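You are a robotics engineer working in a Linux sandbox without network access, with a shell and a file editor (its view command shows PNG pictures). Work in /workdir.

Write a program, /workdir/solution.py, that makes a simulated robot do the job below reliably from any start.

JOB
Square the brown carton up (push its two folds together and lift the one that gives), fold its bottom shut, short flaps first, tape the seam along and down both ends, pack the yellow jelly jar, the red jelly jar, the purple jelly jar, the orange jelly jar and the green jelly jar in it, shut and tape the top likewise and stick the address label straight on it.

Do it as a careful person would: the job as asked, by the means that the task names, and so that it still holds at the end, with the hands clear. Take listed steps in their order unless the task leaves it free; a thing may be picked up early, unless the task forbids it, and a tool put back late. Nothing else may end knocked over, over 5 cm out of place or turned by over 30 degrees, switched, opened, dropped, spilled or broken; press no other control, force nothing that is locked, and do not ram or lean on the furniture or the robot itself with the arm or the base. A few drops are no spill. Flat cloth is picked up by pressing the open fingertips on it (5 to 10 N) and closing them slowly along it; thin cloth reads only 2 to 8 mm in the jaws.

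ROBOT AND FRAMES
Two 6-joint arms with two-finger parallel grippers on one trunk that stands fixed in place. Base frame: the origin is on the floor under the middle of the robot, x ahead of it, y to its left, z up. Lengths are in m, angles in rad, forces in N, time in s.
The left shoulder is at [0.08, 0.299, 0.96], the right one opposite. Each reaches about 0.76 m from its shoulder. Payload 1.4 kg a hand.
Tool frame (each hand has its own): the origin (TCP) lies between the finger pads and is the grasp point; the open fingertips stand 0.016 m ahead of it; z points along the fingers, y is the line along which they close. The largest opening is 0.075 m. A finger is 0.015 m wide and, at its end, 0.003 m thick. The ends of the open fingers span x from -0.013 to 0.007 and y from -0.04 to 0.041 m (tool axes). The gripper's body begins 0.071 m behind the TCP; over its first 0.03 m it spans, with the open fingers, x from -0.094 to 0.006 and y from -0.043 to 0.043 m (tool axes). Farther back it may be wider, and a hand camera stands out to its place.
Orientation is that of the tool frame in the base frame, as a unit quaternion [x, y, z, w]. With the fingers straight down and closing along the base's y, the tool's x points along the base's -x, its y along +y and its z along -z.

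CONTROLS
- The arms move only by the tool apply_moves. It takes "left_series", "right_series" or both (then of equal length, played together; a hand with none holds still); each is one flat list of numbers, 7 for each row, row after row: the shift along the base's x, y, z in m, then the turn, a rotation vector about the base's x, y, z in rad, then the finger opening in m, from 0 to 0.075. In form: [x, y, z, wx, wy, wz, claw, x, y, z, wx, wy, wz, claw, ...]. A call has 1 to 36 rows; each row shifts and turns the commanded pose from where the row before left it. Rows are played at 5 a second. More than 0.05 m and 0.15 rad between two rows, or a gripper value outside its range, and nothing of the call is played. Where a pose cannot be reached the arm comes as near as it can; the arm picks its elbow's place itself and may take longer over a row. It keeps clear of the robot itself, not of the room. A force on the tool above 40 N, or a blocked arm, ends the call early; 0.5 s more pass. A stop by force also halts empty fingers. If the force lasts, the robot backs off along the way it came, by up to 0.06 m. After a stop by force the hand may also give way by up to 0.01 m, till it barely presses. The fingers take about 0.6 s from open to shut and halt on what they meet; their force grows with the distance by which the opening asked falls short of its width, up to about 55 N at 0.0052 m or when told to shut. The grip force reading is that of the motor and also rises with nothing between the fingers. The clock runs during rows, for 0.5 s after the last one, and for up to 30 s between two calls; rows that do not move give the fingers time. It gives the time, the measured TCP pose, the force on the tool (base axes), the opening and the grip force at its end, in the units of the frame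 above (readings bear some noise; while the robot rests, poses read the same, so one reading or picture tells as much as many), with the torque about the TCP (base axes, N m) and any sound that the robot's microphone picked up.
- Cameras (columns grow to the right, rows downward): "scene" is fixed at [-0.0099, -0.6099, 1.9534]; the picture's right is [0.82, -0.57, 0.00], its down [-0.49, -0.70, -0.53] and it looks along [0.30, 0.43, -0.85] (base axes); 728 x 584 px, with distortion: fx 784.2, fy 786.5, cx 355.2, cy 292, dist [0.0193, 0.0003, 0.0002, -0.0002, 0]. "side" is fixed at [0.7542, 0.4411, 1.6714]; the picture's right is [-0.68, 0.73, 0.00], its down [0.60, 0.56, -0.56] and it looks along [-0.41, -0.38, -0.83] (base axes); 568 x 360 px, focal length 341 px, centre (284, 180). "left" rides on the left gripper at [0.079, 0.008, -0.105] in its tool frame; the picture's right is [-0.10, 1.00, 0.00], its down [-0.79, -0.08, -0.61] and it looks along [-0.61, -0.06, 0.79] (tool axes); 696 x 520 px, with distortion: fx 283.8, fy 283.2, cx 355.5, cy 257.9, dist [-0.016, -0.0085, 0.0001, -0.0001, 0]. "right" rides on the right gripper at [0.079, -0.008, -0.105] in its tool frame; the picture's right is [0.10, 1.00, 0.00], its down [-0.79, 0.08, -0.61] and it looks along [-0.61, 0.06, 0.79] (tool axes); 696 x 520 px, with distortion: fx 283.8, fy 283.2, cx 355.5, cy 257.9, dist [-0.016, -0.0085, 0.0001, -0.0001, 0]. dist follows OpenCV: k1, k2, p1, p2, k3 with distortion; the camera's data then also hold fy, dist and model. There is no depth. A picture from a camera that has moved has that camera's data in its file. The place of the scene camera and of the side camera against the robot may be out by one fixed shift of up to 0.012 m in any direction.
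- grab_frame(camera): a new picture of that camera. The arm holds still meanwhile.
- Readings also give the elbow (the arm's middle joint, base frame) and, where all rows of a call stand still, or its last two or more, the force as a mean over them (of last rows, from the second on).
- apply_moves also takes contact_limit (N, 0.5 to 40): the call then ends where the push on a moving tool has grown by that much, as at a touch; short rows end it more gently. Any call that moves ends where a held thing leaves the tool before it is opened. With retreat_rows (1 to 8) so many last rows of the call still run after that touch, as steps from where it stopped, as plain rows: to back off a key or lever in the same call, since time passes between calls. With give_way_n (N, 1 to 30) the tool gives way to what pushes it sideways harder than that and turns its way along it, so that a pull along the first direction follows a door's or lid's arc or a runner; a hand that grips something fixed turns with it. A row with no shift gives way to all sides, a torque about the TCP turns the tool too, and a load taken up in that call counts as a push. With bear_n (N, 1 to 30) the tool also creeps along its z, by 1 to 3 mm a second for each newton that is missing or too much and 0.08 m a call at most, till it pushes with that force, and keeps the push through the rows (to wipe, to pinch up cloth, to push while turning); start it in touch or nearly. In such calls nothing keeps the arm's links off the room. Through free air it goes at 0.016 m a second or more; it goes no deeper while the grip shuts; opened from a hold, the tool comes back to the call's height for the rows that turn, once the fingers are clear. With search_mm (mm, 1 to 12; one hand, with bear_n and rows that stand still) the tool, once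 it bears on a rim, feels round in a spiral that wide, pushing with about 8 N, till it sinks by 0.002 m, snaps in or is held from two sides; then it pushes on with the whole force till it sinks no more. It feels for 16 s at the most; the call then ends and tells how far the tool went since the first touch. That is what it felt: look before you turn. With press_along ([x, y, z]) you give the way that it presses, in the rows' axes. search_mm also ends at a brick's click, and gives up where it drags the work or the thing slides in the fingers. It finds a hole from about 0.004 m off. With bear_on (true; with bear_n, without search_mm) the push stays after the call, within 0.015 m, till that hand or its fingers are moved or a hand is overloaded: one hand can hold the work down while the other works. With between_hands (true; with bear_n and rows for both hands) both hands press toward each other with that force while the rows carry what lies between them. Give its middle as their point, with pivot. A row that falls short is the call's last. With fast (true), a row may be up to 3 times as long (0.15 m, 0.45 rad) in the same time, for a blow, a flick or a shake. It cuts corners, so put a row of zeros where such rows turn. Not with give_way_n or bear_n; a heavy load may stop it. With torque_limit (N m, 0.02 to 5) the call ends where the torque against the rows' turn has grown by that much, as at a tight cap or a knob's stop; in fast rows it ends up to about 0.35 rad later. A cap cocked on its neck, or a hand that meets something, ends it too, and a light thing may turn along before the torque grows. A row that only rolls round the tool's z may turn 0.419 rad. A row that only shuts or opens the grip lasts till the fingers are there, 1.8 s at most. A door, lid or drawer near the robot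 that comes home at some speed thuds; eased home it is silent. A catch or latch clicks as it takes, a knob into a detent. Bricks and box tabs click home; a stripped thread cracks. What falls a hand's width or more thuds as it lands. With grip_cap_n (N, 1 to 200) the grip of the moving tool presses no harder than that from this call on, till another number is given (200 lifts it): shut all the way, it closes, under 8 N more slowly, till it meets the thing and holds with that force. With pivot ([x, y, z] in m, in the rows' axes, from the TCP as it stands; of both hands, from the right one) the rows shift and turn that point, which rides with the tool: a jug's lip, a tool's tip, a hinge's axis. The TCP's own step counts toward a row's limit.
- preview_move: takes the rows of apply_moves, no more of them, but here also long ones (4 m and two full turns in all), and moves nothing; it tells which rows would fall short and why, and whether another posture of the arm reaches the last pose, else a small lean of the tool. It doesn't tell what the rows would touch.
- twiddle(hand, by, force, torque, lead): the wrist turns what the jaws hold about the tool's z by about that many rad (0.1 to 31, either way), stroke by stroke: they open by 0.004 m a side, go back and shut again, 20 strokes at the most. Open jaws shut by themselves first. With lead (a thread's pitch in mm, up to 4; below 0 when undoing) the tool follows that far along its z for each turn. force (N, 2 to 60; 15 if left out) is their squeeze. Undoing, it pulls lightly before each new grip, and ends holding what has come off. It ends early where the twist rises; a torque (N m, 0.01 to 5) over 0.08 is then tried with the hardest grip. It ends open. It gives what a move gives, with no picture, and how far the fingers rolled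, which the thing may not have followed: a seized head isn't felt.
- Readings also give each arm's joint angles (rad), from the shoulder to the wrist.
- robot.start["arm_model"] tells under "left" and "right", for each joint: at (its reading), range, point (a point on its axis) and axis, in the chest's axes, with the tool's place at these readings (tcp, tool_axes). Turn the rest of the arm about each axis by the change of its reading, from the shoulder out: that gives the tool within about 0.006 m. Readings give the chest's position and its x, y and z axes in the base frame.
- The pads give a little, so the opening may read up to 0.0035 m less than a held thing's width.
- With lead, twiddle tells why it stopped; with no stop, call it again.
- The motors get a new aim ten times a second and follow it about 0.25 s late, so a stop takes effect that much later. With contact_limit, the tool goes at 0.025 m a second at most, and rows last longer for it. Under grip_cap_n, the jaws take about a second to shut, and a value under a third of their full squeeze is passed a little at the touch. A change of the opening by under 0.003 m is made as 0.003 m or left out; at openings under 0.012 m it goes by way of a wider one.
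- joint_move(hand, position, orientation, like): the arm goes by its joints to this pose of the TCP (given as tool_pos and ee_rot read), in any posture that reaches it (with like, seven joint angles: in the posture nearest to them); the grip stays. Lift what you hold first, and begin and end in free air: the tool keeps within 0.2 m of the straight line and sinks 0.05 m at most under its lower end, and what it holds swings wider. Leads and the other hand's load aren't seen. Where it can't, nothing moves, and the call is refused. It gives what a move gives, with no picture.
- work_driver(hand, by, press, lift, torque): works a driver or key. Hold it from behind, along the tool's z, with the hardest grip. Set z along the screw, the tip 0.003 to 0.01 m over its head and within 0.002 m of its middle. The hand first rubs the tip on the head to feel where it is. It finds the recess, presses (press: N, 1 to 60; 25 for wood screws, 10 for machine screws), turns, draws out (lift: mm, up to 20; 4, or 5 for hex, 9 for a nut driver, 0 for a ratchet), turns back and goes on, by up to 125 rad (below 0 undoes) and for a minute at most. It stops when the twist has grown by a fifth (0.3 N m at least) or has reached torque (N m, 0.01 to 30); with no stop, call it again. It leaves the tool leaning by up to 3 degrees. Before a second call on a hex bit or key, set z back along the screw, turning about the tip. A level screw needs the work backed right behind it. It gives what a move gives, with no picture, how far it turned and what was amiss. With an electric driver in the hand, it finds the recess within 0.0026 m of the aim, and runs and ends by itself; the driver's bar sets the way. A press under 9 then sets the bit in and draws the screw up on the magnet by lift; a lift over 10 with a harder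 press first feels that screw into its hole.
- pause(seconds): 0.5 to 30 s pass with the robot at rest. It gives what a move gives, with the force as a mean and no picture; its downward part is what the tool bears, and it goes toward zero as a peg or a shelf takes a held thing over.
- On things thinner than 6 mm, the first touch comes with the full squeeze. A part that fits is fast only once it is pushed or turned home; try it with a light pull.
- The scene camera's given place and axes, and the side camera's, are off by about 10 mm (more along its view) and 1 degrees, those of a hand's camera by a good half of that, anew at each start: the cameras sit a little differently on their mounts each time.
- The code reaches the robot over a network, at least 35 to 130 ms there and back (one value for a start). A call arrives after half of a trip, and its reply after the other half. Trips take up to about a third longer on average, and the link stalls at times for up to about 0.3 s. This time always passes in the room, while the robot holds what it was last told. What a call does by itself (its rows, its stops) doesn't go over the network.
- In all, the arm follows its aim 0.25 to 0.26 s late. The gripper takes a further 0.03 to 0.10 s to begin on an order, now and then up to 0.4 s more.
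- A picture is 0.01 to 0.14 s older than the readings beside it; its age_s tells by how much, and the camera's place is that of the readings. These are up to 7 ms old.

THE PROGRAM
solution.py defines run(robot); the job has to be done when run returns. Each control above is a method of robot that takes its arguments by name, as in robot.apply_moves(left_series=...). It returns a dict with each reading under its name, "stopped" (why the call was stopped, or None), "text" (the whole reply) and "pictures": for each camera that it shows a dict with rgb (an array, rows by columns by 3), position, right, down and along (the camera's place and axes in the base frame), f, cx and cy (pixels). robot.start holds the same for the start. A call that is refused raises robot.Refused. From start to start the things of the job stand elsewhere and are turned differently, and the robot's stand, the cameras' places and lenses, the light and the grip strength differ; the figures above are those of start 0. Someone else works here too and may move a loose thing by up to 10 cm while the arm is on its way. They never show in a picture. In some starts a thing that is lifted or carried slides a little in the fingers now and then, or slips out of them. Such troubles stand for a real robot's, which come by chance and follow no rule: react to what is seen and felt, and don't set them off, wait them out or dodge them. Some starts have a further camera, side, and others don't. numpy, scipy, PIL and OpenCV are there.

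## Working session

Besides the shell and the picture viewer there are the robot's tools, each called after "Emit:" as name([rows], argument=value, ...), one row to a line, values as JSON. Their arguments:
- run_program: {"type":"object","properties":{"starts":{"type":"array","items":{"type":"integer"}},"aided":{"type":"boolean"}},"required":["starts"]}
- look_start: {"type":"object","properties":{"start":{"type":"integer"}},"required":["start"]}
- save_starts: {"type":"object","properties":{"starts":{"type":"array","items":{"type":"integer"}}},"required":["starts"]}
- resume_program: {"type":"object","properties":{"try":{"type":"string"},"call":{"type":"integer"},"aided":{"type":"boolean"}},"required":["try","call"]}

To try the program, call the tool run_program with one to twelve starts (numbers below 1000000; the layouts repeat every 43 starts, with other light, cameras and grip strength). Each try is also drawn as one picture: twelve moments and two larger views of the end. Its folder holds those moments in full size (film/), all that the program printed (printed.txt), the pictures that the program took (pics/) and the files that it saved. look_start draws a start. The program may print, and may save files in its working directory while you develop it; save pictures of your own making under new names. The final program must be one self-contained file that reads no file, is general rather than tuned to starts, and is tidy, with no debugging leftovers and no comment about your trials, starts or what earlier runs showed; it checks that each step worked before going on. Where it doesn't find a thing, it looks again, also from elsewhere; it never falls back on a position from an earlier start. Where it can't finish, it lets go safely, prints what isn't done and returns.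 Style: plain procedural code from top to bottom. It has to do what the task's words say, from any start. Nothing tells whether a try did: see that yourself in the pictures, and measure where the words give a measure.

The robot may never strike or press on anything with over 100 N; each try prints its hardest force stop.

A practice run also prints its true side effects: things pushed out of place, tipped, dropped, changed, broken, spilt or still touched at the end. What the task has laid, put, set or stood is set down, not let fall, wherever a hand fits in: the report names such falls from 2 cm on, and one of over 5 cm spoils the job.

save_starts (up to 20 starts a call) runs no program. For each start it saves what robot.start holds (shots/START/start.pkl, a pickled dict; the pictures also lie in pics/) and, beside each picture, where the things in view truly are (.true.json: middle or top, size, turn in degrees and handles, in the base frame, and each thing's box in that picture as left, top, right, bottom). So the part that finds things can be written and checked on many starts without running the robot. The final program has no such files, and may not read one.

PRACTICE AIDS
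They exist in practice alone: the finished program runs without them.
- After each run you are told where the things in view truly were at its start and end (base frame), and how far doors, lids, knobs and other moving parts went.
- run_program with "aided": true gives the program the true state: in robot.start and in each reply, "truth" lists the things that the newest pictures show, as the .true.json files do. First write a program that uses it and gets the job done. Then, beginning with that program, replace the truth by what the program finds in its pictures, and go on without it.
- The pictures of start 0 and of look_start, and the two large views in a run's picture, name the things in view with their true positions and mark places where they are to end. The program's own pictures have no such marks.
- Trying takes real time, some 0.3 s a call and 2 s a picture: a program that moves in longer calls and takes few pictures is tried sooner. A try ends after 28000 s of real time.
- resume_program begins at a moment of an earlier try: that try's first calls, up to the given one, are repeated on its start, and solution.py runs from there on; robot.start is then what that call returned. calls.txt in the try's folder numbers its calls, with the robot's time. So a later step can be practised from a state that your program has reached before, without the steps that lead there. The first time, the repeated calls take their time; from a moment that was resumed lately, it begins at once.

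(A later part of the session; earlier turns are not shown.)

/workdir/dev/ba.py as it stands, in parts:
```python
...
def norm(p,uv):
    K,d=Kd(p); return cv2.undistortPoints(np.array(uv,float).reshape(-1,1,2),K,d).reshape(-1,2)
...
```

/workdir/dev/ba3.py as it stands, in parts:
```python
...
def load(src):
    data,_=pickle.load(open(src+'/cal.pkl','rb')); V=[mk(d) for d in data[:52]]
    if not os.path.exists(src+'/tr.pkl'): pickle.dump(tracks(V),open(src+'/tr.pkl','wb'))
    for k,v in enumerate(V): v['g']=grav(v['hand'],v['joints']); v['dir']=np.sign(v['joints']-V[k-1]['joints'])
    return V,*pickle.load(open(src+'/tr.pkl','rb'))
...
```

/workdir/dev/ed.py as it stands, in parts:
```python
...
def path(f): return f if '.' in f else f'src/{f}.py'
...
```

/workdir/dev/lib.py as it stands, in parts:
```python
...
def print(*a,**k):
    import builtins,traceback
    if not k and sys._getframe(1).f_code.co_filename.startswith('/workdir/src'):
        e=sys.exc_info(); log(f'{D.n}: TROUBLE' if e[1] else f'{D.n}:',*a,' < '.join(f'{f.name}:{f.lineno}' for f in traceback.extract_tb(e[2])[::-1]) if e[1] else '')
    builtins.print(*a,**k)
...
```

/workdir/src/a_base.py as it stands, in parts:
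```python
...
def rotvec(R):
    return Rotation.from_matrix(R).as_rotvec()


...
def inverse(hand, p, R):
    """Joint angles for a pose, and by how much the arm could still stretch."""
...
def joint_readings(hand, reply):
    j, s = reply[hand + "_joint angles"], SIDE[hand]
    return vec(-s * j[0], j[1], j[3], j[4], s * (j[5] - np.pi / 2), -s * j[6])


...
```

```bash
cd /workdir; cat src/k_carry.py src/l_tape.py src/m_turn.py src/p_job.py
```

```text
# ---------------------------------------------------------------- carrying things

GUN_NOSE = balls((-0.035, 0.02, 0, 0.028), (0, 0, 0.015, 0.013), (0, 0, -0.015, 0.013), (-0.005, 0.045, 0, 0.026))
GUN_BALLS = np.vstack([GUN_NOSE, balls(*[(x, 0.0335, 0, 0.017) for x in (-0.275, -0.25, -0.225, -0.2, -0.175)]),
                       np.c_[circle(ROLL, 0.028, 6)[0], [0.028] * 6]])
BODIES = {GUN: (GUN_BALLS, 3.7, vec(-0.114, 0.044, 0)), LABEL: (balls(), 0.0, 0 * EZ),
          **{name: (balls((0, 0, 0.024, 0.025), (0, 0, 0.042, 0.025)), 1.2, 0.03 * EZ) for name in JARS}}


def hold(hand, name, p, R):
    """Notes how a thing lies in the hand."""
    place, axes = where(hand)
    S.grip[hand] = grip = SimpleNamespace(name=name, p=(p - place) @ axes, R=axes.T @ R)
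    shape, weight, middle = BODIES[name]
    S.held[hand], S.load[hand] = placed(shape, grip.p, grip.R), (weight, grip.p + grip.R @ middle)
    S.things.pop(name, None)


def unhold(hand):
    S.grip[hand], S.held[hand], S.load[hand] = None, balls(), NO_LOAD


def held_pose(hand):
    p, R = where(hand)
    return p + R @ S.grip[hand].p, R @ S.grip[hand].R


def bring(hand, p, R, push=0 * EZ):
    """The waypoint that puts the held thing at this pose, where it pushes with its origin."""
    axes = R @ S.grip[hand].R.T
    place = p - axes @ S.grip[hand].p
    return place, axes, S.aim[hand][2], np.r_[push, np.cross(p - place - axes @ TIP, push)]


def seek(name):
    found = find_thing(look_around(), name)
    if not found:
        raise Trouble(f"the {name} is not to be seen")
    S.things[name] = found


def see_thing(name, hand):
    """Looks at a thing from close by; tells if it is where it was thought to be."""
    old = S.things.pop(name)
    found = find_thing([look(hand), look(SCENE)], name, old)
    if not found:
        seek(name)
        return False
    S.things[name] = found
    note("thing", name, herr(name, found.p, found.R))
    return np.linalg.norm(found.p - old.p) + 0.15 * np.linalg.norm(rotvec(found.R @ old.R.T)) < 0.015


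def approach(hand, name, grip_on, back):
    """Brings the open hand before a thing, which may have been moved meanwhile, and gives the pose for gripping it."""
    if name not in S.things:
        seek(name)
    for _ in range(4):
        travel(hand, backed(grip_on(S.things[name]), back))
        if see_thing(name, hand):
            S.taken_from[name], goal = S.things[name], grip_on(S.things[name])
            if np.linalg.norm(rotvec(goal[1] @ S.aim[hand][1].T)) > 0.25:
                travel(hand, backed(goal, back))
            return goal
    raise Trouble(f"the {name} does not keep its place")


def close(hand):
    move(hand, *[pose(hand, claw=0.0)] * 3)


def set_down(hand, p, R, claw):
    """Lowers the held thing till it stands, and opens the hand."""
    move(hand, bring(hand, p + 0.012 * EZ, R), speed=0.08)
    settle(hand, within=0.002, most=4)
    move(hand, bring(hand, p - 0.002 * EZ, R), speed=0.03)
    note("down", miss(hand)[:3] * 1000, force(hand), herr(S.grip[hand].name, *held_pose(hand)))
    S.things[S.grip[hand].name] = thing(S.grip[hand].name, p, R)
    unhold(hand)
    move(hand, *[S.aim[hand]] * 2, *[pose(hand, claw=claw)] * 3)


# ---------------------------------------------------------------- taping

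GUN_GRIPS = {RIGHT: (vec(-0.196, 0.0335, 0.003), pointing(0, 30)), LEFT: (vec(-0.239, 0.0335, 0.005), tool_axes(rot_y(rad(10)) @ EZ, EX))}
HANDOVER_AXES = rot_z(rad(22)) @ rot_y(rad(54)) @ rot_x(rad(90))
HANDOVER = vec(0.37, 0.0, 1.19) - HANDOVER_AXES @ (-0.22, 0.0335, 0), HANDOVER_AXES
ROLLER, LEG, TAPE_FORCE, DROOP = 0.012, 0.042, 5.5, 1.0
TOP, HOLDING_FORCE, STEADYING = CARD + ROLLER, 11, pointing(180, 40)
END, LEAN = {RIGHT: 1.0, LEFT: -1.0}, {RIGHT: 28, LEFT: 23}
END_VIEW = {RIGHT: (0.13, 0.01, 0.07, pointing(185, 30)), LEFT: (-0.14, 0.02, 0.06, pointing(60, 35))}


def gun_grip(hand, p, R, claw):
    return p + R @ GUN_GRIPS[hand][0], R @ GUN_GRIPS[hand][1], claw, NO_PUSH


def holds_gun(hand):
    return holds(hand, 0.015, 0.03)


def check_gun(hand):
    if not holds_gun(hand):
        raise Trouble(f"the {hand} hand has no hold of the tape gun")


def hold_gun(hand, p, R, droop=0.0):
    """The pads turn the handle flush with them; held level, the gun then droops between them."""
    place, axes = where(hand)
    gripped = (place - p) @ R * (1, 0, 1) + HANDLE[0] * EY
    R = turn(np.cross(R[:, 1], axes[:, 1] * np.sign(R[:, 1] @ axes[:, 1]))) @ R @ rot_y(rad(droop))
    hold(hand, GUN, place - R @ gripped, R)


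def see_gun(hand):
    """Learns from the other cameras' last pictures how the gun has settled in the hand."""
    def settled(x):
        Q = R @ rot_y(rad(x[0])) @ R.T
        return place + Q @ (p - place) + R @ x[1:], Q @ R

    (p, R), place, S.held[hand] = held_pose(hand), where(hand)[0], balls()
    views = [look(view["hand"], view) for view in S.views if view["hand"] != hand]
    fits = [fit_edges(views, lambda x: thing_outline(GUN, *settled(x)), [a, 0, 0, 0], [3, 0.004, 0.002, 0.002]) for a in range(-9, 10, 3)]
    x, score = max(fits, key=lambda fit: fit[1] - 0.0003 * fit[0][0] ** 2)
    note("gun", round(score, 2), x * (1, 1000, 1000, 1000), herr(GUN, p, R), herr(GUN, *settled(x)))
    hold(hand, GUN, *settled(x * (score > 0.45)))


def take_gun():
    goal = approach(RIGHT, GUN, lambda gun: gun_grip(RIGHT, gun.p, gun.R, 0.055), 0.06)
    gun = S.things[GUN]
    move(RIGHT, backed(goal, 0.04), goal, speed=0.06)
    settle(RIGHT)
    close(RIGHT)
    check_gun(RIGHT)
    hold_gun(RIGHT, gun.p, gun.R, DROOP)
    move(RIGHT, bring(RIGHT, gun.p + 0.02 * EZ, gun.R), bring(RIGHT, gun.p + 0.09 * EZ, gun.R), speed=0.1)
    check_gun(RIGHT)


def put_gun_back():
    if S.grip[LEFT]:
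        hand_over(LEFT)
        rest(LEFT)
    if not S.grip[RIGHT]:
        return
    p, R = S.taken_from[GUN].p, S.taken_from[GUN].R
    hold_gun(RIGHT, *held_pose(RIGHT), 2 * DROOP)
    travel(RIGHT, bring(RIGHT, p + 0.07 * EZ, R))
    set_down(RIGHT, p, R, 0.05)
    move(RIGHT, backed(S.aim[RIGHT], 0.07), speed=0.1)


def hand_over(giver):
    taker = OTHER[giver]
    travel(giver, bring(giver, *HANDOVER))
    travel(taker, backed(gun_grip(taker, *HANDOVER, 0.06), 0.07))
    p, R = held_pose(giver)
    move(taker, gun_grip(taker, p, R, 0.06), speed=0.08)
    settle(taker)
    close(taker)
    check_gun(taker)
    hold_gun(taker, *held_pose(giver))
    unhold(giver)
    move_both({taker: [S.aim[taker]] * 5, giver: [S.aim[giver]] * 2 + [pose(giver, claw=0.06)] * 3})
    move(giver, backed(S.aim[giver], 0.08), speed=0.1)


def gun_on_seam(hand, along, z, w=0.0, lean=0):
    """The roller on the seam, at this distance from the middle toward the hand's end; the handle leans back by lean more than usual."""
    out, a = END[hand] * EX, rad(LEAN[hand] + lean)
    ahead = -(out * np.sin(a) + EZ * np.cos(a))
    axes = np.column_stack([ahead, np.cross(np.cross(out, EZ), ahead), np.cross(out, EZ)])
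    return S.box.middle + S.box.axes @ (along * out + (0, w, z)), S.box.axes @ axes


def roller(hand, along, z, w=0.0, push=(0, 0), lean=0):
    return bring(hand, *gun_on_seam(hand, along, z, w, lean), S.box.axes @ (push[0] * END[hand], 0, push[1]))


def roll(hand, *path, speed=0.04):
    """Rolls while the other hand keeps the carton from sliding."""
    move_both(braced(hand, path), speed)
    check_gun(hand)
    note("roll", ((held_pose(hand)[0] - S.box.middle) @ S.box.axes * 1000).round(), herr(GUN, *held_pose(hand)), terr(S.box), S.reply.get("heard", ""))


def tape_end_wall(hand):
    """Lays tape up the end wall; tells the roller's place across the seam at which tape was heard coming off, or None."""
    wall = HALF_LENGTH + CARD + ROLLER
    for w in (0, -0.007, 0.007):
        move(hand, roller(hand, wall + 0.012, -LEG, w), speed=0.06)
        settle(hand, within=0.001, most=4)
        S.heard = ""
        roll(hand, roller(hand, wall - 0.006, -LEG, w), speed=0.03)
        roll(hand, *[roller(hand, wall, z, w, (-TAPE_FORCE, 0)) for z in (-LEG, -LEG + 0.012)], speed=0.02)
        if "rip" in S.heard:
            roll(hand, *[roller(hand, wall, z, w, (-f, 0)) for z, f in ((-0.014, TAPE_FORCE), (-0.006, 3), (-0.003, 0))], speed=0.025)
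            return w
        roll(hand, roller(hand, wall + 0.012, -LEG + 0.012, w))
    return None


def run_along(hand, w, *places):
    """Presses tape on the seam up to each of the places, steering against the roller's drift."""
    for along in places:
        p, R = S.aim[hand][:2]
        drift = np.clip((held_pose(hand)[0] - p - R @ S.grip[hand].p) @ S.box.axes[:, 1], -0.015, 0.015)
        roll(hand, roller(hand, along, TOP - 0.003, w - 0.7 * drift, (0, -TAPE_FORCE), 3), speed=0.03)


def lay_strip(hand, stop, make_way=None):
    """Up the end wall, over the edge and along the seam to stop, where lifting the gun back cuts the tape; tells if it was laid in one piece."""
    w = tape_end_wall(hand)
    if w is None:
        return False
    roll(hand, *[roller(hand, *place, w) for place in ((0.128, 0.012), (0.116, 0.029), (0.094, 0.029))], speed=0.05)
    settle(hand, most=3)
    roll(hand, roller(hand, 0.094, TOP - 0.008, w), speed=0.05)
    run_along(hand, w / 2, 0.094, 0.076)
    if make_way:
        make_way()
    torn, S.heard = "snap" in S.heard, ""
    run_along(hand, w / 2, *np.linspace(0.076, stop, 4)[1:])
    laid, torn = "rip" in S.heard, torn or "snap" in S.heard
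    S.tape_holds |= laid
    roll(hand, roller(hand, stop, TOP - 0.003, w / 2, (0, -2), 12), roller(hand, stop, TOP + 0.015, w / 2, lean=16), speed=0.03)
    roll(hand, roller(hand, stop + 0.02, 0.06, lean=14), roller(hand, stop + 0.05, 0.12, lean=12), speed=0.08)
    return laid and not torn


def hover(hand):
    travel(hand, roller(hand, 0.16, 0.0))
    move(hand, roller(hand, 0.15, -LEG), speed=0.1)


def steady(u):
    """The right hand's open fingertips, on both sides of the seam, keep the carton in place."""
    move(RIGHT, at(u, 0, 0.014, STEADYING, 0.04), at(u, 0, 0.001, STEADYING, 0.04), speed=0.06)
    push_with(RIGHT, -HOLDING_FORCE * EZ)


def lift_off(hand, by=0.06):
    ease(hand)
    shift(hand, by * EZ, speed=0.08)


def push_carton(hand, place, inward, R, claw, middle, yaw):
    """The fingertips push the shut carton at a place on a wall, and keep to it on the way to the new pose."""
    def pusher(share, off, up=0.0, press=0):
        base = frame(*blend(start, (middle, rot_z(rad(yaw))), share))
        return on(base, place - (0.004 + off) * inward + up * EZ, R, claw, press * inward)

    start = S.box.middle, S.box.axes
    travel(hand, pusher(0, 0.02, 0.04))
    move(hand, pusher(0, 0.012), pusher(0, 0), *[pusher(share, 0, 0, 2) for share in np.linspace(0.15, 1, 6)], speed=0.04)
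    move(hand, pusher(1, 0.015), pusher(1, 0.02, 0.08), speed=0.08)
    expect(x=middle[0], y=middle[1], yaw=yaw)
    rest(hand)
    see_carton(0.012, 6)


def push_back(hand, place, inward, R, slack):
    """Pushes the carton straight toward the working place if it lies more than slack short of it."""
    way = S.box.axes @ inward
    short = (WORKING_PLACES[0][:2] - S.box.middle[:2]) @ way[:2]
    if short > slack and S.box.stance == STANDING and S.box.yaw > -135:
        note("back", hand, short)
        push_carton(hand, place, inward, R, 0.06, S.box.middle + (short - 0.01) * way, S.box.yaw)


def push_away():
    push_back(LEFT, vec(0, -HALF_WIDTH - CARD, -0.055), EY, pointing(90, 40), 0.025)


def push_to_the_left():
    push_back(RIGHT, vec(HALF_LENGTH + CARD, 0, -0.04), -EX, STEADYING, 0.04)


def make_room():
    """Pushes the carton to the right if the feeder leaves the gun no room at its left end."""
    for _ in range(2):
        if room_for(placed(GUN_NOSE, *gun_on_seam(LEFT, 0.15, -LEG))) < 0.01 and S.box.middle[1] > -0.05:
            note("room")
            rest(RIGHT)
            push_carton(LEFT, vec(-HALF_LENGTH - CARD, -0.055, -0.018), EX, ACROSS_FLAT, 0.0, S.box.middle + (0.005, -0.055, 0), S.box.yaw)


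def tape_right_half():
    """The left hand holds the flaps down meanwhile."""
    take_gun()
    for _ in range(3):
        hover(RIGHT)
        see_carton(0.003, 1)
        see_gun(RIGHT)
        if lay_strip(RIGHT, 0.012):
            return
    raise Trouble("the tape was not laid in one piece")


def tape_left_half():
    """The left hand lays a strip from its end till it overlaps the first one; the right hand keeps the carton in place."""
    def make_way():
        lift_off(RIGHT, 0.014)
        steady(0.088)

    if not S.grip[LEFT]:
        make_room()
        if not S.grip[RIGHT]:
            take_gun()
        hand_over(RIGHT)
    for _ in range(3):
        hover(LEFT)
        travel(RIGHT, at(0.025, 0, 0.05, STEADYING, 0.04))
        see_carton(0.005, 2)
        see_gun(LEFT)
        steady(0.025)
        whole = lay_strip(LEFT, -0.048, make_way)
        lift_off(RIGHT)
        if whole:
            return
    raise Trouble("the tape was not laid in one piece")


def look_from(hand, u, w, z, R):
    travel(hand, at(u, w, z, R, WIDE))
    view = look(hand)
    rest(hand)
    return view


def tape_missing(hand):
    """Whether a place on this hand's half of the seam, or on its end wall, has neither more colour nor more gloss than the card beside it."""
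    places = [(u, CARD + 0.001) for u in np.arange(0, 0.101, 0.02)] + [(HALF_LENGTH + CARD + 0.002, -z) for z in (0.012, 0.03)]
    slant = 1 / np.tan(rad(S.box.skew))
    points = np.array([[(END[hand] * u + slant * w, w, z) for w in (-0.045, -0.01, 0.01, 0.045)] for u, z in places]) @ S.box.axes.T + S.box.middle
    most = np.full(len(places), np.nan)
    for view in [look_from(hand, *END_VIEW[hand]), *S.views]:
        pixels, shown = project(view, points)
        shown &= ~hidden(points.reshape(-1, 3), view["place"], S.box.boxes).reshape(shown.shape)
        colours = sample(view["smooth"], pixels) + 1
        vivid, bright = (x[:, 1:3].mean(1) - x[:, ::3].mean(1) for x in (1 - colours.min(2) / colours.max(2), np.log(colours.max(2))))
        clear = shown.all(1) & (np.linalg.norm(pixels[:, 0] - pixels[:, 3], axis=1) > 25)
        most = np.fmax(most, np.where(clear, abs(vivid) + bright.clip(0), np.nan))
    note("tape", hand, (most * 100).round())
    return (most < 0.06).any()


# ---------------------------------------------------------------- turning the carton over

SQUEEZE, BALANCE = 7, -0.011


def squeezing(centre, axes, gap=0.0, press=0.0):
    """Both hands' fingertips on the end walls of a carton that is placed like this; the left ones are apart, so that it turns with them."""
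    waypoints = {}
    for hand, lean, spin, claw in ((LEFT, 80, 0, 0.036), (RIGHT, 76, 270, 0.0)):
        out, along = END[hand] * EX, vec(0, np.sin(rad(lean)), -np.cos(rad(lean)))
        R = tool_axes(along * np.cos(rad(40)) - out * np.sin(rad(40)), -out) @ rot_z(rad(spin))
        waypoints[hand] = on(frame(centre, axes), out * (HALF_LENGTH + CARD + 0.003 + gap) + BALANCE * EZ, R, claw, -press * out)
    return waypoints


def tip_over():
    """Takes the carton between both hands and lays it down with its open end toward the robot."""
    def tipped(pitch, x, y, height, yaw, gap=0.0, press=SQUEEZE):
        return squeezing(vec(x, y, S.table + height), rot_z(rad(yaw)) @ rot_x(-rad(pitch)), gap, press)

    for hand, goal in squeezing(body(S.box) + 0.03 * EZ, S.box.axes, 0.04).items():
        travel(hand, goal)
    see_carton(0.005, 2)
    centre, axes, yaw = body(S.box), S.box.axes, S.box.yaw
    together(squeezing(centre, axes, 0.02), speed=0.1)
    settle(*HANDS)
    together(squeezing(centre, axes), *[squeezing(centre, axes, 0, SQUEEZE)] * 2, speed=0.04)
    x, y = 0.435, choose((0, -0.015, -0.03), lambda side: min(
        spare(h, [w], thing_boxes()) for h, w in tipped(90, 0.435, side, 0.078, -90, 0.02).items()), 0.3)[0]
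    together(tipped(0, *centre[:2], 0.18, yaw), tipped(22, 0.44, 0.02, 0.2, (yaw - 100) / 2), tipped(45, 0.44, y / 2, 0.2, -100),
             tipped(68, 0.43, y, 0.19, -92), tipped(90, x, y, 0.15, -90), tipped(90, x, y, 0.078, -90), speed=0.06)
    together(*[tipped(90, x, y, z, -90, gap, 0) for z, gap in ((0.078, 0), (0.078, 0.02), (0.16, 0.04))], speed=0.05)
    S.box = carton(x - WALL / 2, y, S.table, -90, 90, [0] * 4, LYING, 90)
    rest(*HANDS)
    see_carton(0.012, 6)


# ---------------------------------------------------------------- after a trouble

def back_off(hand):
    """Takes the hand off the work; it lets go of all but a thing that it carries."""
    if S.grip[hand] and not (holds_gun(hand) or holds_jar(hand) or S.grip[hand].name == LABEL):
        S.things[S.grip[hand].name] = S.taken_from[S.grip[hand].name]
        unhold(hand)
    ease(hand)
    if not S.grip[hand] and holds(hand, -1, 1):
        move(hand, *[pose(hand, claw=opening(hand) + 0.015)] * 3)
    p, R = where(hand)
    inside = S.box and S.box.stance == STANDING and (abs(tip_in(S.box, hand)[:2]) < (HALF_LENGTH, HALF_WIDTH)).all()
    if inside or S.grip[hand]:
        shift(hand, max(0.08, S.box.middle[2] + 0.13 - p[2]) * EZ, speed=0.08)
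    else:
        shift(hand, 0.06 * unit(EZ - 2 * R[:, 2]), speed=0.08)


def put_back(hand):
    if S.grip[hand].name == GUN:
        put_gun_back()
    elif S.grip[hand].name in JARS:
        stand_jar(hand, S.taken_from[S.grip[hand].name].p)


def withdraw():
    """Empties the hands and takes them out of the way, as far as that can be done."""
    for hand in HANDS:
        with suppress(Trouble):
            back_off(hand)
    for hand in sorted(HANDS, key=lambda h: bool(S.grip[h])):
        with suppress(Trouble):
            if S.grip[hand]:
                put_back(hand)
            rest(hand)


def see_carton_anew():
    """Bent flaps that no tape holds have sprung half way up, but a bent far flap keeps the short ones down."""
    loose = S.box.stance == STANDING and not S.tape_holds
    if loose:
        expect(flaps=S.bent / 2)
    if loose and S.bent[FAR_FLAP]:
        expect(flaps=[86, 86, *S.box.flaps[2:]])
    see_carton(0.015, 6, 8 * (S.box.skew > 10), 10 * loose)
    if loose and S.box.flaps[FAR_FLAP] > 15:
        expect(flaps=[86, 86, *S.box.flaps[2:]])
        see_carton(0.005, 2, 2, (0, 0, 4, 4))


def persist(step, *arguments):
    """Does a step; after a trouble it takes the hands away, looks at the carton again and tries anew."""
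    for S.attempt in range(5):
        try:
            if S.attempt and S.box:
                see_carton_anew()
            return step(*arguments)
        except (Trouble, ValueError) as trouble:
            print(f"{step.__name__.replace('_', ' ')}: {trouble}")
            withdraw()
    raise Trouble("a step failed again and again")


# ---------------------------------------------------------------- the job

def square_carton():
    if S.box.skew < 25:
        clear_the_way()
        open_up()
    if S.box.stance == LYING:
        stand_up()


def fold_short_flaps():
    hold_far_flap(False)
    if S.box.skew < 80:
        square_up()
    else:
        travel(LEFT, on_flap(LEFT_FLAP, S.box.flaps[LEFT_FLAP], 0.06, HALF_WIDTH - NEAR_CORNER, ACROSS_FLAT, off=0.03))
        see_carton(0.005, 2)
    bend_left_flap()
    draw_into_place()
    change_holding_hand()
    fold_right_flap()
    straddle_short_flaps()


def fold_shut():
    """Goes on from wherever the flaps stand."""
    if not S.tape_holds:
        draw_into_place()
        if S.box.flaps[FAR_FLAP] < 15:
            fold_short_flaps()
        elif S.box.flaps[NEAR_FLAP] < 15:
            press_short_flaps()
        if S.box.flaps[NEAR_FLAP] < 35:
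            bend_long_flaps()
        else:
            fold_near_flap()
        shut_far_flap()
        unfold(LEFT, NEAR_FLAP, *NEAR_TOUCH)
    shut_near_flap()


def shut_and_tape():
    if RIGHT in S.untaped:
        put_gun_back()
        fold_shut()
        tape_right_half()
        S.untaped.remove(RIGHT)
        lift_off(LEFT)
        rest(LEFT)
    if LEFT in S.untaped:
        tape_left_half()
        S.untaped.remove(LEFT)
        rest(RIGHT)
    put_gun_back()
    rest(RIGHT)
    expect(flaps=[90] * 4)
    see_carton(0.005, 2, 2)
    S.untaped = {hand for hand in HANDS if tape_missing(hand)}
    if S.untaped:
        raise Trouble("the tape does not cover the seam")


def turn_over():
    if S.box.under < 45:
        push_away()
        tip_over()
    if S.box.stance == LYING:
        stand_up()
        let_go_of_flap(RIGHT)
    if S.box.under < 45:
        raise Trouble("the carton is still upside down")
    S.untaped, S.tape_holds, S.bent = set(HANDS), False, np.zeros(4)
    expect(flaps=[0] * 4, skew=90)
    rest(RIGHT)


def stick_label():
    if not (S.grip[LEFT] or S.label_on):
        push_away()
        push_to_the_left()
        turn_for_label()
        take_label()
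    if not S.label_on:
        lay_label()
    wipe_label()


STEPS = [("finding the things", survey), ("squaring the carton up", square_carton), ("shutting and taping the bottom", shut_and_tape),
         ("turning the carton over", turn_over), *[(f"packing the {name} jar", pack_jar, name) for name in JARS],
         ("shutting and taping the top", shut_and_tape), ("sticking the label on", stick_label)]


def run(robot):
    begin(robot)
    for done, (title, *step) in enumerate(STEPS):
        note("STEP", done, title)
        try:
            persist(*step)
        except Trouble:
            print("Not done: " + ", ".join(title for title, *_ in STEPS[done:]))
            return
    print("The carton is packed, taped and labelled.")
```

```bash
cd /workdir; du -s runs/* | sort -n | tail -8; ls runs/124_start0 runs/124_start0/* | head -40; ls runs/127_start53 runs/127_start53/* | head; grep -c . runs/124_*/log.txt; grep -h "blocked" runs/12[0-4]*/log.txt | cut -c1-250 | head -30
```

```text
74308	runs/124_start23
76724	runs/124_start5
79172	runs/124_start19
80340	runs/123_start17
90224	runs/124_start29
90640	runs/123_start5
91428	runs/124_start35
128184	runs/124_start12
runs/124_start0/calls.txt
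runs/124_start0/film.png
runs/124_start0/hist.pkl
runs/124_start0/log.txt
runs/124_start0/printed.txt
runs/124_start0/replies.pkl
runs/124_start0/solution.py

runs/124_start0:
calls.txt
film.png
hist.pkl
log.txt
my
printed.txt
replies.pkl
solution.py

runs/124_start0/my:
003_left.pkl
003_left.png
004_right.pkl
004_right.png
007_left.pkl
007_left.png
008_right.pkl
008_right.png
011_left.pkl
011_left.png
012_right.pkl
012_right.png
015_left.pkl
015_left.png
016_right.pkl
016_right.png
019_left.pkl
019_left.png
020_right.pkl
020_right.png
023_left.pkl
runs/127_start53:
my

runs/127_start53/my:
runs/124_start0/log.txt:88
runs/124_start1/log.txt:99
runs/124_start12/log.txt:18
runs/124_start19/log.txt:112
runs/124_start23/log.txt:81
runs/124_start29/log.txt:109
runs/124_start3/log.txt:56
runs/124_start35/log.txt:167
runs/124_start5/log.txt:66
runs/124_start8/log.txt:83
#302 [551] travel L[0.367 -0.033 1.016] e[0 0 0] r0 F[1 0 -4] o22 g55 STOP stopped in row 26 (left hand): the arm was blocked; the commanded pose is now th
302: TROUBLE shut and tape: a move was stopped (stopped in row 26 (left hand): the arm was blocked; the commanded pose is now the measured one) play:178 < play:60 < move_both:182 < move:190 < travel:103 < hand_over:54 < put_gun_back:43 < shut_and_tap
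#303 [553] ease L[0.37 -0.037 1.01 ] e[0 0 0] r0 F[0 -1 -4] o22 g55 STOP stopped in row 2 (left hand): the arm was blocked; the commanded pose is now the
#380 [727] hand_over L[0.369 -0.038 1.044] e[0 0 0] r0 F[-1 1 -3] o22 g56 R[0.412 -0.031 1.053] e[0 0 0] r0 F[0 0 0] o60 g2 STOP stopped in row 5 (left hand): the arm was blocked; the commanded pose is now the
380: TROUBLE shut and tape: a move was stopped (stopped in row 5 (left hand): the arm was blocked; the commanded pose is now the measured one) play:178 < play:60 < move_both:182 < hand_over:64 < tape_left_half:179 < shut_and_tape:100 < persist:45
#381 [729] ease L[0.369 -0.04 1.036] e[0 0 0] r0 F[1 0 0] o22 g56 STOP stopped in row 2 (left hand): the arm was blocked; the commanded pose is now the
#387 [740] travel L[0.363 -0.036 1.012] e[0 0 0] r0 F[-1 0 -5] o22 g56 STOP stopped in row 3 (left hand): the arm was blocked; the commanded pose is now the
#414 [787] ease L[0.366 -0.038 1.002] e[0 0 0] r0 F[0 0 -2] o22 g56 STOP stopped in row 2 (left hand): the arm was blocked; the commanded pose is now the
#420 [794] travel L[0.365 -0.033 1.013] e[0 0 0] r0 F[0 0 -3] o22 g56 STOP stopped in row 3 (left hand): the arm was blocked; the commanded pose is now the
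#448 [846] back_off L[0.372 -0.04 1.079] e[0 0 0] r0 F[0 0 -4] o22 g56 STOP stopped in row 5 (left hand): the arm was blocked; the commanded pose is now the
#454 [854] travel L[0.366 -0.033 1.016] e[0 0 0] r0 F[1 0 -3] o22 g56 STOP stopped in row 6 (left hand): the arm was blocked; the commanded pose is now the
#481 [903] ease L[0.37 -0.037 1.01 ] e[0 0 0] r0 F[0 0 -3] o22 g57 STOP stopped in row 2 (left hand): the arm was blocked; the commanded pose is now the
#487 [910] travel L[0.367 -0.033 1.013] e[0 0 0] r0 F[1 -1 -4] o22 g56 STOP stopped in row 3 (left hand): the arm was blocked; the commanded pose is now the
#514 [963] ease L[0.371 -0.037 1.005] e[0 0 0] r0 F[0 1 -4] o22 g56 STOP stopped in row 2 (left hand): the arm was blocked; the commanded pose is now the
#520 [971] travel L[0.368 -0.033 1.015] e[0 0 0] r0 F[0 0 -3] o22 g56 STOP stopped in row 3 (left hand): the arm was blocked; the commanded pose is now the
#462 [846] travel L[0.366 -0.032 1.015] e[0 0 0] r0 F[0 1 -4] o22 g52 STOP stopped in row 30 (left hand): the arm was blocked; the commanded pose is now th
462: TROUBLE shut and tape: a move was stopped (stopped in row 30 (left hand): the arm was blocked; the commanded pose is now the measured one) play:178 < play:60 < move_both:182 < move:190 < travel:103 < hand_over:54 < put_gun_back:43 < shut_and_tap
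#463 [847] ease L[0.368 -0.036 1.005] e[0 0 0] r0 F[-1 0 -4] o22 g52 STOP stopped in row 2 (left hand): the arm was blocked; the commanded pose is now the
#469 [854] travel L[0.367 -0.034 1.013] e[0 0 0] r0 F[0 1 -4] o22 g52 STOP stopped in row 3 (left hand): the arm was blocked; the commanded pose is now the
#475 [868] travel L[0.363 -0.032 1.005] e[0 0 0] r0 F[0 1 -3] o22 g52 STOP stopped in row 3 (left hand): the arm was blocked; the commanded pose is now the
475: TROUBLE shut and tape: a move was stopped (stopped in row 3 (left hand): the arm was blocked; the commanded pose is now the measured one) play:178 < play:60 < move_both:182 < move:190 < travel:103 < hand_over:54 < put_gun_back:43 < shut_and_tape
#476 [869] ease L[0.366 -0.036 0.996] e[0 0 0] r0 F[-1 -1 -2] o22 g51 STOP stopped in row 2 (left hand): the arm was blocked; the commanded pose is now the
#482 [876] travel L[0.364 -0.031 1.008] e[0 0 0] r0 F[0 1 -3] o22 g52 STOP stopped in row 3 (left hand): the arm was blocked; the commanded pose is now the
#488 [891] travel L[0.364 -0.032 1.007] e[0 0 0] r0 F[0 0 -3] o22 g52 STOP stopped in row 3 (left hand): the arm was blocked; the commanded pose is now the
488: TROUBLE shut and tape: a move was stopped (stopped in row 3 (left hand): the arm was blocked; the commanded pose is now the measured one) play:178 < play:60 < move_both:182 < move:190 < travel:103 < hand_over:54 < put_gun_back:43 < shut_and_tape
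#489 [892] ease L[0.365 -0.035 0.995] e[0 0 0] r0 F[1 0 -3] o22 g52 STOP stopped in row 2 (left hand): the arm was blocked; the commanded pose is now the
#495 [899] travel L[0.364 -0.033 1.008] e[0 0 0] r0 F[1 0 -4] o22 g52 STOP stopped in row 3 (left hand): the arm was blocked; the commanded pose is now the
#582 [1080] travel L[0.367 -0.033 1.015] e[0 0 0] r0 F[0 0 -3] o22 g52 STOP stopped in row 30 (left hand): the arm was blocked; the commanded pose is now th
582: TROUBLE shut and tape: a move was stopped (stopped in row 30 (left hand): the arm was blocked; the commanded pose is now the measured one) play:178 < play:60 < move_both:182 < move:190 < travel:103 < hand_over:54 < put_gun_back:43 < shut_and_tap
#583 [1082] ease L[0.371 -0.038 1.009] e[0 0 0] r0 F[0 0 -4] o22 g52 STOP stopped in row 2 (left hand): the arm was blocked; the commanded pose is now the
```

```bash
cd /workdir; cat dev/post.py; cat > dev/blk.py <<'E'
import sys; sys.path.insert(0,'/workdir/dev')
from lib import *
def stream(f):
    f=open(f,'rb')
    try:
        while 1: yield pickle.load(f)
    except EOFError: pass
run=sys.argv[1]; a,b=int(sys.argv[2]),int(sys.argv[3])
for n,cmd,r,who in stream(f'/workdir/runs/{run}/replies.pkl'):
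    if a<=n<=b:
        for h in ('left',):
            p=np.array(r[h+'_tool_pos']); R=Rotation.from_quat(r[h+'_ee_rot']).as_matrix()
            q=joint_readings(h,r); qc=inverse(h,*cmd[h])[0]
            print(n,who,round(r['time_s'],1),'p',p,'q',np.degrees(q).round(1),'cmd-q',np.degrees(qc-q).round(1),'dp',((cmd[h][0]-p)*1000).round(),'F',r[h+'_ft_force'],'T',r[h+'_torque'],(r['stopped'] or '')[:60])
E
python3 dev/blk.py 124_start0 296 310; grep -l blocked runs/124*/log.txt
```

```text
"post.py RUN(e.g. 105_start17 or - for newest) from to : tips in the carton's frame (mm), miss from aim, forces, truth per call"
import sys; sys.path.insert(0,'/workdir/dev')
from lib import *
def stream(f):
    f=open(f,'rb')
    try:
        while 1: yield pickle.load(f)
    except EOFError: pass
def opened(r):
    r=sorted(glob.glob("/workdir/runs/"+("*" if r=="-" else r if "start" in r else r+"*")))[-1]
    return r,dict(stream(r+'/hist.pkl')),{x[0]:x[2:] for x in stream(r+'/replies.pkl')}
def state(H,P,n):
    vars(S).update(pickle.loads(H[n])); S.reply=P[max(k for k in P if k<=n)][0]
if __name__=='__main__':
    r,H,P=opened(sys.argv[1]); last={}
    for n in range(int(sys.argv[2]),int(sys.argv[3])+1):
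        if n not in P or n not in H: continue
        state(H,P,n); o=f"{n} {P[n][1] if len(P[n])>1 else ''} "; b=ground(S.box) if S.box.stance == LYING and not os.environ.get('B') else S.box
        for h in HANDS:
            p,R=where(h); t=tip_in(b,h); a=(S.aim[h][0]+S.aim[h][1]@TIP-b.middle)@b.axes
            if h not in last or np.linalg.norm(p-last[h])>0.0007: o+=f"{h[0].upper()}{(t*1e3).round().astype(int)} e{((t-a)*1e3).round().astype(int)} r{np.degrees(np.linalg.norm(rotvec(R@S.aim[h][1].T))):.0f} F{(force(h)@b.axes).round().astype(int)} o{opening(h)*1e3:.0f} "
            last[h]=p
        print(' '.join((o+'| '+terr(S.box)+' '+tsum()+(' STOP' if S.reply['stopped'] else '')+' '+str(S.reply.get('heard',''))).split()).replace('[ ','['))
296 roll 534.3 p [0.472 0.103 1.147] q [-19.1 -10.1 116.7 -11.5 -12.2 -22.1] cmd-q [-0.4  0.1  1.1  1.4 -0.   2.5] dp [ -3.  -0. -17.] F [2.5, 1.3, 3.9] T [-0.4, 0.25, -0.03] 
297 roll 537.0 p [0.487 0.134 1.123] q [ -9.8  -6.8 120.5 -18.5 -23.9 -34.6] cmd-q [ 0.3 -1.  -1.5 -4.9 -1.  -2.4] dp [ 1. -1. 39.] F [-2.0, -0.3, -3.7] T [0.26, -0.06, 0.04] 
298 roll 539.3 p [0.504 0.168 1.227] q [ -4.3  -3.7  93.4   5.7 -28.6 -30. ] cmd-q [ 0.4 -0.9 -1.5 -4.1 -1.3 -1.6] dp [-4. -1. 34.] F [-3.0, -0.2, -6.5] T [0.17, -0.16, 0.03] 
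299 ease 540.9 p [0.504 0.168 1.228] q [ -4.3  -3.7  93.4   5.7 -28.6 -30. ] cmd-q [ 0.4 -0.9 -1.5 -4.1 -1.3 -1.6] dp [-4. -1. 34.] F [-0.9, -0.2, -5.5] T [0.15, -0.12, 0.05] 
300 lift_off 542.3 p [0.504 0.168 1.228] q [ -4.3  -3.7  93.4   5.7 -28.6 -30. ] cmd-q [ 0.4 -0.9 -1.5 -4.1 -1.3 -1.6] dp [-4. -1. 33.] F [-0.3, -0.6, -5.9] T [0.18, -0.15, 0.04] 
301 travel 544.1 p [0.504 0.167 1.228] q [ -4.3  -3.7  93.1   6.  -28.6 -30. ] cmd-q [ 0.4 -0.9 -1.2 -4.4 -1.3 -1.6] dp [-4. -0. 33.] F [-0.4, 0.1, -5.3] T [0.17, -0.11, 0.01] 
302 travel 551.1 p [ 0.366 -0.039  1.035] q [-42.3  -1.5 141.  -40.8 -29.6  82.4] cmd-q [-0.1 -0.1 -0.   0.1 -0.   0.1] dp [0. 0. 0.] F [0.6, -0.1, -4.2] T [-0.22, 0.43, 0.0] stopped in row 26 (left hand): the arm was blocked; the comm
303 ease 552.6 p [ 0.371 -0.041  1.028] q [-41.9   0.2 139.9 -40.4 -30.3  81.8] cmd-q [ 0.   0.1 -0.1 -0.   0.1 -0. ] dp [0. 0. 0.] F [0.2, -1.2, -3.6] T [-0.26, 0.41, 0.05] stopped in row 2 (left hand): the arm was blocked; the comma
304 ease 553.6 p [ 0.371 -0.041  1.025] q [-41.9   0.3 139.9 -39.9 -30.3  81.7] cmd-q [ 0.   0.  -0.1 -0.5  0.1  0.1] dp [ 1. -0.  3.] F [-0.4, 0.0, -2.1] T [-0.05, 0.55, 0.01] 
305 back_off 555.0 p [ 0.371 -0.041  1.025] q [-41.9   0.3 139.9 -39.9 -30.3  81.7] cmd-q [ 0.   0.  -0.1 -0.5  0.1  0.1] dp [ 1. -0.  3.] F [-0.3, -0.8, -3.1] T [-0.06, 0.56, 0.01] 
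307 travel 556.9 p [ 0.37  -0.041  1.025] q [-41.9   0.3 139.9 -39.9 -30.3  81.7] cmd-q [ 0.   0.  -0.1 -0.5  0.1  0.1] dp [ 1. -0.  3.] F [-1.1, 0.0, -2.9] T [-0.07, 0.53, -0.03] 
309 travel 558.9 p [ 0.371 -0.041  1.082] q [-42.   -2.  140.2 -49.2 -29.9  86.7] cmd-q [-0.2 -1.8 -1.3 -7.7  0.2  4. ] dp [-5.  4. 60.] F [0.4, 0.0, -6.7] T [-0.13, 0.51, -0.02] 
310 travel 563.7 p [ 0.371 -0.041  1.082] q [-42.1  -2.  140.2 -49.2 -29.8  86.7] cmd-q [-0.1 -1.8 -1.3 -7.7  0.1  4. ] dp [-5.  4. 61.] F [0.8, 0.4, -4.2] T [-0.06, 0.53, -0.01] 
runs/124_start0/log.txt
runs/124_start1/log.txt
runs/124_start19/log.txt
runs/124_start23/log.txt
```

```bash
cd /workdir; python3 - <<'E'
import sys; sys.path.insert(0,'/workdir/dev')
from post import *
for run in ('124_start0','124_start1','124_start19','124_start23'):
    rs=list(stream(f'/workdir/runs/{run}/replies.pkl'))
    k=0
    for i,(n,cmd,r,who) in enumerate(rs):
        if r['stopped'] and 'blocked' in r['stopped']:
            if k==0 and run=='124_start0': print(r['text'][:1800])
            k+=1
            if k<5: print(run,n,who,r['stopped'][:200],np.degrees(joint_readings('left',r)).round(1),np.degrees(joint_readings('right',r)).round(0),r['left_tool_pos'],r['left_ft_force'],r['left_torque'])
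E
sed -n 300,312p runs/124_start0/calls.txt | cut -c1-400
```

```text
time_s: 551.1
left_tool_pos: [0.366, -0.0387, 1.035]
left_ee_rot: [0.727, 0.192, 0.034, 0.658]
left_ft_force: [0.6, -0.1, -4.2]
left_torque: [-0.22, 0.43, 0.0]
left_opening: 0.0218
left_gripper_force: 55.0
left_joint angles: [0.738, -0.026, 0.0, 2.461, -0.712, 1.054, -1.438]
left_elbow: [0.0699, 0.291, 1.224]
right_tool_pos: [0.2869, -0.2775, 1.0066]
right_ee_rot: [-0.39, 0.895, 0.082, 0.2]
right_ft_force: [-0.5, 0.1, 0.6]
right_torque: [0.01, 0.0, -0.01]
right_opening: 0.0747
right_gripper_force: 0.1
right_joint angles: [0.007, -0.339, 0.0, 2.0, 1.162, 1.265, -0.764]
right_elbow: [-0.0078, -0.3, 1.209]
left joints allow a turn about the tool's z of: [0.524, -3.491]
chest position: [0.0001, -0.0, 0.96]
chest axes: [[1.0, 0.0, -0.0001], [0.0, 1.0, 0.0], [0.0001, 0.0, 1.0]]
stops so far: 1
stopped in row 26 (left hand): the arm was blocked; the commanded pose is now the measured one
124_start0 302 travel stopped in row 26 (left hand): the arm was blocked; the commanded pose is now the measured one [-42.3  -1.5 141.  -40.8 -29.6  82.4] [  0. -19. 115.  67.  18. -44.] [0.366, -0.0387, 1.035] [0.6, -0.1, -4.2] [-0.22, 0.43, 0.0]
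124_start0 303 ease stopped in row 2 (left hand): the arm was blocked; the commanded pose is now the measured one [-41.9   0.2 139.9 -40.4 -30.3  81.8] [  1. -19. 115.  67.  17. -44.] [0.3714, -0.0412, 1.0278] [0.2, -1.2, -3.6] [-0.26, 0.41, 0.05]
124_start1 380 hand_over stopped in row 5 (left hand): the arm was blocked; the commanded pose is now the measured one [-42.6  -1.1 141.4 -50.4 -30.8  83.3] [ 17.   8. 130. -43.  47.  93.] [0.3642, -0.0443, 1.0695] [0.8, 0.1, 1.0] [-0.04, 0.33, 0.02]
124_start1 381 ease stopped in row 2 (left hand): the arm was blocked; the commanded pose is now the measured one [-42.6  -0.2 141.2 -49.9 -31.1  82.6] [ 17.   9. 131. -42.  47.  93.] [0.3644, -0.0462, 1.0608] [1.4, 0.1, -0.2] [-0.03, 0.4, -0.04]
124_start1 387 travel stopped in row 3 (left hand): the arm was blocked; the commanded pose is now the measured one [-42.6  -0.8 141.6 -43.5 -31.2  83.1] [  1. -19. 114.  67.  14. -39.] [0.3613, -0.0429, 1.0364] [-0.7, 0.4, -5.0] [-0.26, 0.46, 0.0]
124_start1 414 ease stopped in row 2 (left hand): the arm was blocked; the commanded pose is now the measured one [-42.4   0.8 140.6 -42.3 -31.6  82.3] [  1. -19. 114.  67.  13. -39.] [0.3645, -0.0455, 1.0265] [-0.3, -0.1, -2.2] [-0.1, 0.43, 0.01]
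124_start19 462 travel stopped in row 30 (left hand): the arm was blocked; the commanded pose is now the measured one [-43.   -1.6 141.2 -41.  -31.2  81.6] [  0. -19. 114.  70.  13. -40.] [0.3575, -0.0443, 1.034] [0.0, 0.8, -3.9] [-0.2, 0.52, 0.05]
124_start19 463 ease stopped in row 2 (left hand): the arm was blocked; the commanded pose is now the measured one [-42.7   0.1 139.7 -39.  -31.9  80.5] [  1. -19. 114.  70.  13. -40.] [0.3614, -0.047, 1.024] [-0.6, 0.4, -3.9] [-0.22, 0.52, 0.04]
124_start19 469 travel stopped in row 3 (left hand): the arm was blocked; the commanded pose is now the measured one [-43.3  -0.8 141.  -41.4 -30.7  82.2] [  1. -19. 113.  71.  13. -39.] [0.3585, -0.0461, 1.0316] [0.2, 0.6, -4.2] [-0.2, 0.52, 0.03]
124_start19 475 travel stopped in row 3 (left hand): the arm was blocked; the commanded pose is now the measured one [-43.2  -1.  141.9 -40.9 -31.1  81.9] [  1. -19. 113.  71.  13. -39.] [0.3554, -0.0435, 1.024] [0.2, 1.4, -3.0] [-0.14, 0.48, 0.01]
124_start23 302 travel stopped in row 20 (left hand): the arm was blocked; the commanded pose is now the measured one [-42.7  -0.3 140.9 -41.4 -31.1  84.5] [  1. -19. 113.  71.  14. -43.] [0.3622, -0.0442, 1.0298] [0.3, 0.4, -4.4] [-0.21, 0.46, 0.02]
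124_start23 335 travel stopped in row 6 (left hand): the arm was blocked; the commanded pose is now the measured one [-43.   -0.8 141.  -40.7 -30.9  84.5] [ -0. -19. 113.  71.  14. -44.] [0.3602, -0.0447, 1.0311] [-0.2, 0.5, -4.2] [-0.2, 0.47, 0.04]
124_start23 368 travel stopped in row 6 (left hand): the arm was blocked; the commanded pose is now the measured one [-42.9  -0.3 140.6 -40.3 -31.2  84.2] [  0. -19. 114.  71.  14. -44.] [0.3607, -0.0461, 1.028] [0.2, -0.4, -3.5] [-0.08, 0.4, -0.02]
124_start23 401 travel stopped in row 6 (left hand): the arm was blocked; the commanded pose is now the measured one [-43.1  -0.4 140.6 -40.3 -30.9  84.3] [  0. -19. 113.  71.  14. -44.] [0.3601, -0.0463, 1.028] [-1.4, 0.2, -4.1] [-0.18, 0.5, 0.0]
300 542.3 s apply_moves
301 544.1 s apply_moves
302 551.1 s apply_moves
303 552.6 s apply_moves
304 553.6 s apply_moves
305 555.0 s apply_moves
306 555.7 s joint_move
307 556.9 s apply_moves
308 557.7 s joint_move
309 558.9 s apply_moves
310 563.7 s apply_moves
311 565.3 s apply_moves
312 566.3 s apply_moves
```

```bash
cd /workdir; python3 - <<'E'
import sys; sys.path.insert(0,'/workdir/dev')
from post import *
rows=[]
for f in sorted(glob.glob('/workdir/runs/12[2-4]_*/replies.pkl')):
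    prev=None
    for n,cmd,r,who in stream(f):
        for h in HANDS:
            if prev is None or r['stopped']: continue
            moved=np.linalg.norm(cmd[h][0]-prev[h][0])
            if cmd[h] is prev[h] or (moved==0): continue
            p=np.array(r[h+'_tool_pos']); R=Rotation.from_quat(r[h+'_ee_rot']).as_matrix()
            dq=np.degrees(inverse(h,*cmd[h])[0]-joint_readings(h,r))
            rows.append((f.split('/')[-2],n,who,h,np.linalg.norm(cmd[h][0]-p)*1000,np.degrees(np.linalg.norm(rotvec(cmd[h][1]@R.T))),abs(dq).max(),np.linalg.norm(r[h+'_ft_force']),moved*1000))
        prev=cmd
print(len(rows))
low=[x for x in rows if x[7]<7.5]
for x in sorted(low,key=lambda x:-x[4])[:25]: print(x[:4],np.round(x[4:],1))
print()
for x in sorted(rows,key=lambda x:-x[4])[:8]: print(x[:4],np.round(x[4:],1))
E
grep -n "hand_over\|STEP" runs/124_start3/log.txt | head; sed -n 1,5p runs/124_start3/calls.txt
```

```text
4300
('123_start5', 377, 'roll', 'left') [78.3 14.3  6.6  7.3 32.7]
('123_start5', 378, 'roll', 'left') [76.2 14.4  6.6  3.9 32.7]
('123_start5', 335, 'roll', 'left') [75.9 13.7  6.6  5.2 32.3]
('124_start19', 263, 'settle', 'right') [74.8 16.5 10.   7.4 12.7]
('123_start5', 336, 'roll', 'left') [73.  13.3  6.4  5.8 32.3]
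('124_start35', 397, 'settle', 'right') [70.7 13.   6.8  5.9  9.5]
('124_start35', 396, 'settle', 'right') [68.  12.2  6.5  7.1 15.7]
('124_start19', 501, 'travel', 'left') [ 63.8  14.1   8.1   5.6 116.3]
('124_start19', 262, 'settle', 'right') [63.1 14.3  8.7  5.9 14.6]
('124_start35', 564, 'travel', 'left') [ 62.5  14.2   7.7   3.3 308.1]
('123_start5', 409, 'travel', 'left') [61.8 11.2 13.1  2.9 60. ]
('124_start35', 708, 'travel', 'left') [ 61.6  14.4   8.3   2.8 305.7]
('124_start23', 434, 'travel', 'left') [ 61.4  13.8   8.    5.6 118.9]
('124_start0', 309, 'travel', 'left') [ 60.5  13.5   7.7   6.7 114.9]
('124_start35', 779, 'travel', 'left') [ 60.5  14.2   8.2   5.9 306.6]
('123_start17', 286, 'travel', 'left') [ 60.4  14.    7.9   2.9 312.9]
('123_start17', 353, 'travel', 'left') [ 60.4  13.8   7.6   5.7 312.6]
('124_start19', 589, 'travel', 'left') [ 60.1  13.6   8.    6.4 115.3]
('123_start5', 399, 'travel', 'left') [ 60.1  11.2  13.1   2.1 263.7]
('123_start5', 406, 'back_off', 'left') [58.9 11.3 13.9  3.3 60. ]
('124_start35', 530, 'hand_over', 'left') [57.8 12.9  7.   4.4 54.1]
('124_start29', 295, 'hand_over', 'left') [57.4 12.   5.1  4.6 54.2]
('124_start1', 255, 'fold', 'right') [57.3 12.2  7.7  7.2 12.4]
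('123_start17', 122, 'fold', 'right') [57.1 11.8  7.2  7.2 12.8]
('123_start17', 249, 'hand_over', 'left') [57.1 13.   7.5  4.7 54.2]

('124_start29', 99, 'open_carton', 'left') [92.2 13.   7.7 16.5 53.8]
('124_start29', 107, 'open_carton', 'left') [90.  13.1 10.8 20.6 23.4]
('124_start1', 181, 'open_carton', 'left') [89.3 13.5  7.4 16.4 54.2]
('124_start35', 156, 'open_carton', 'left') [88.5 11.9  8.8 18.6 59.7]
('124_start1', 189, 'open_carton', 'left') [88.2 13.5 10.7 18.4 22.9]
('124_start3', 69, 'open_carton', 'left') [87.9 15.6 10.5 21.9 63.4]
('124_start8', 74, 'open_carton', 'left') [86.3 15.7 11.1 21.2 62.8]
('124_start35', 168, 'open_carton', 'left') [86.3 11.8 11.4 22.4 26.9]
2:0: STEP 0 finding the things 0 0
5:40: STEP 1 squaring the carton up 77 523
21:103: STEP 2 shutting and taping the bottom 198 840
1 2.8 s apply_moves
2 3.9 s pause
3 4.0 s grab_frame
4 4.5 s grab_frame
5 7.2 s apply_moves
```

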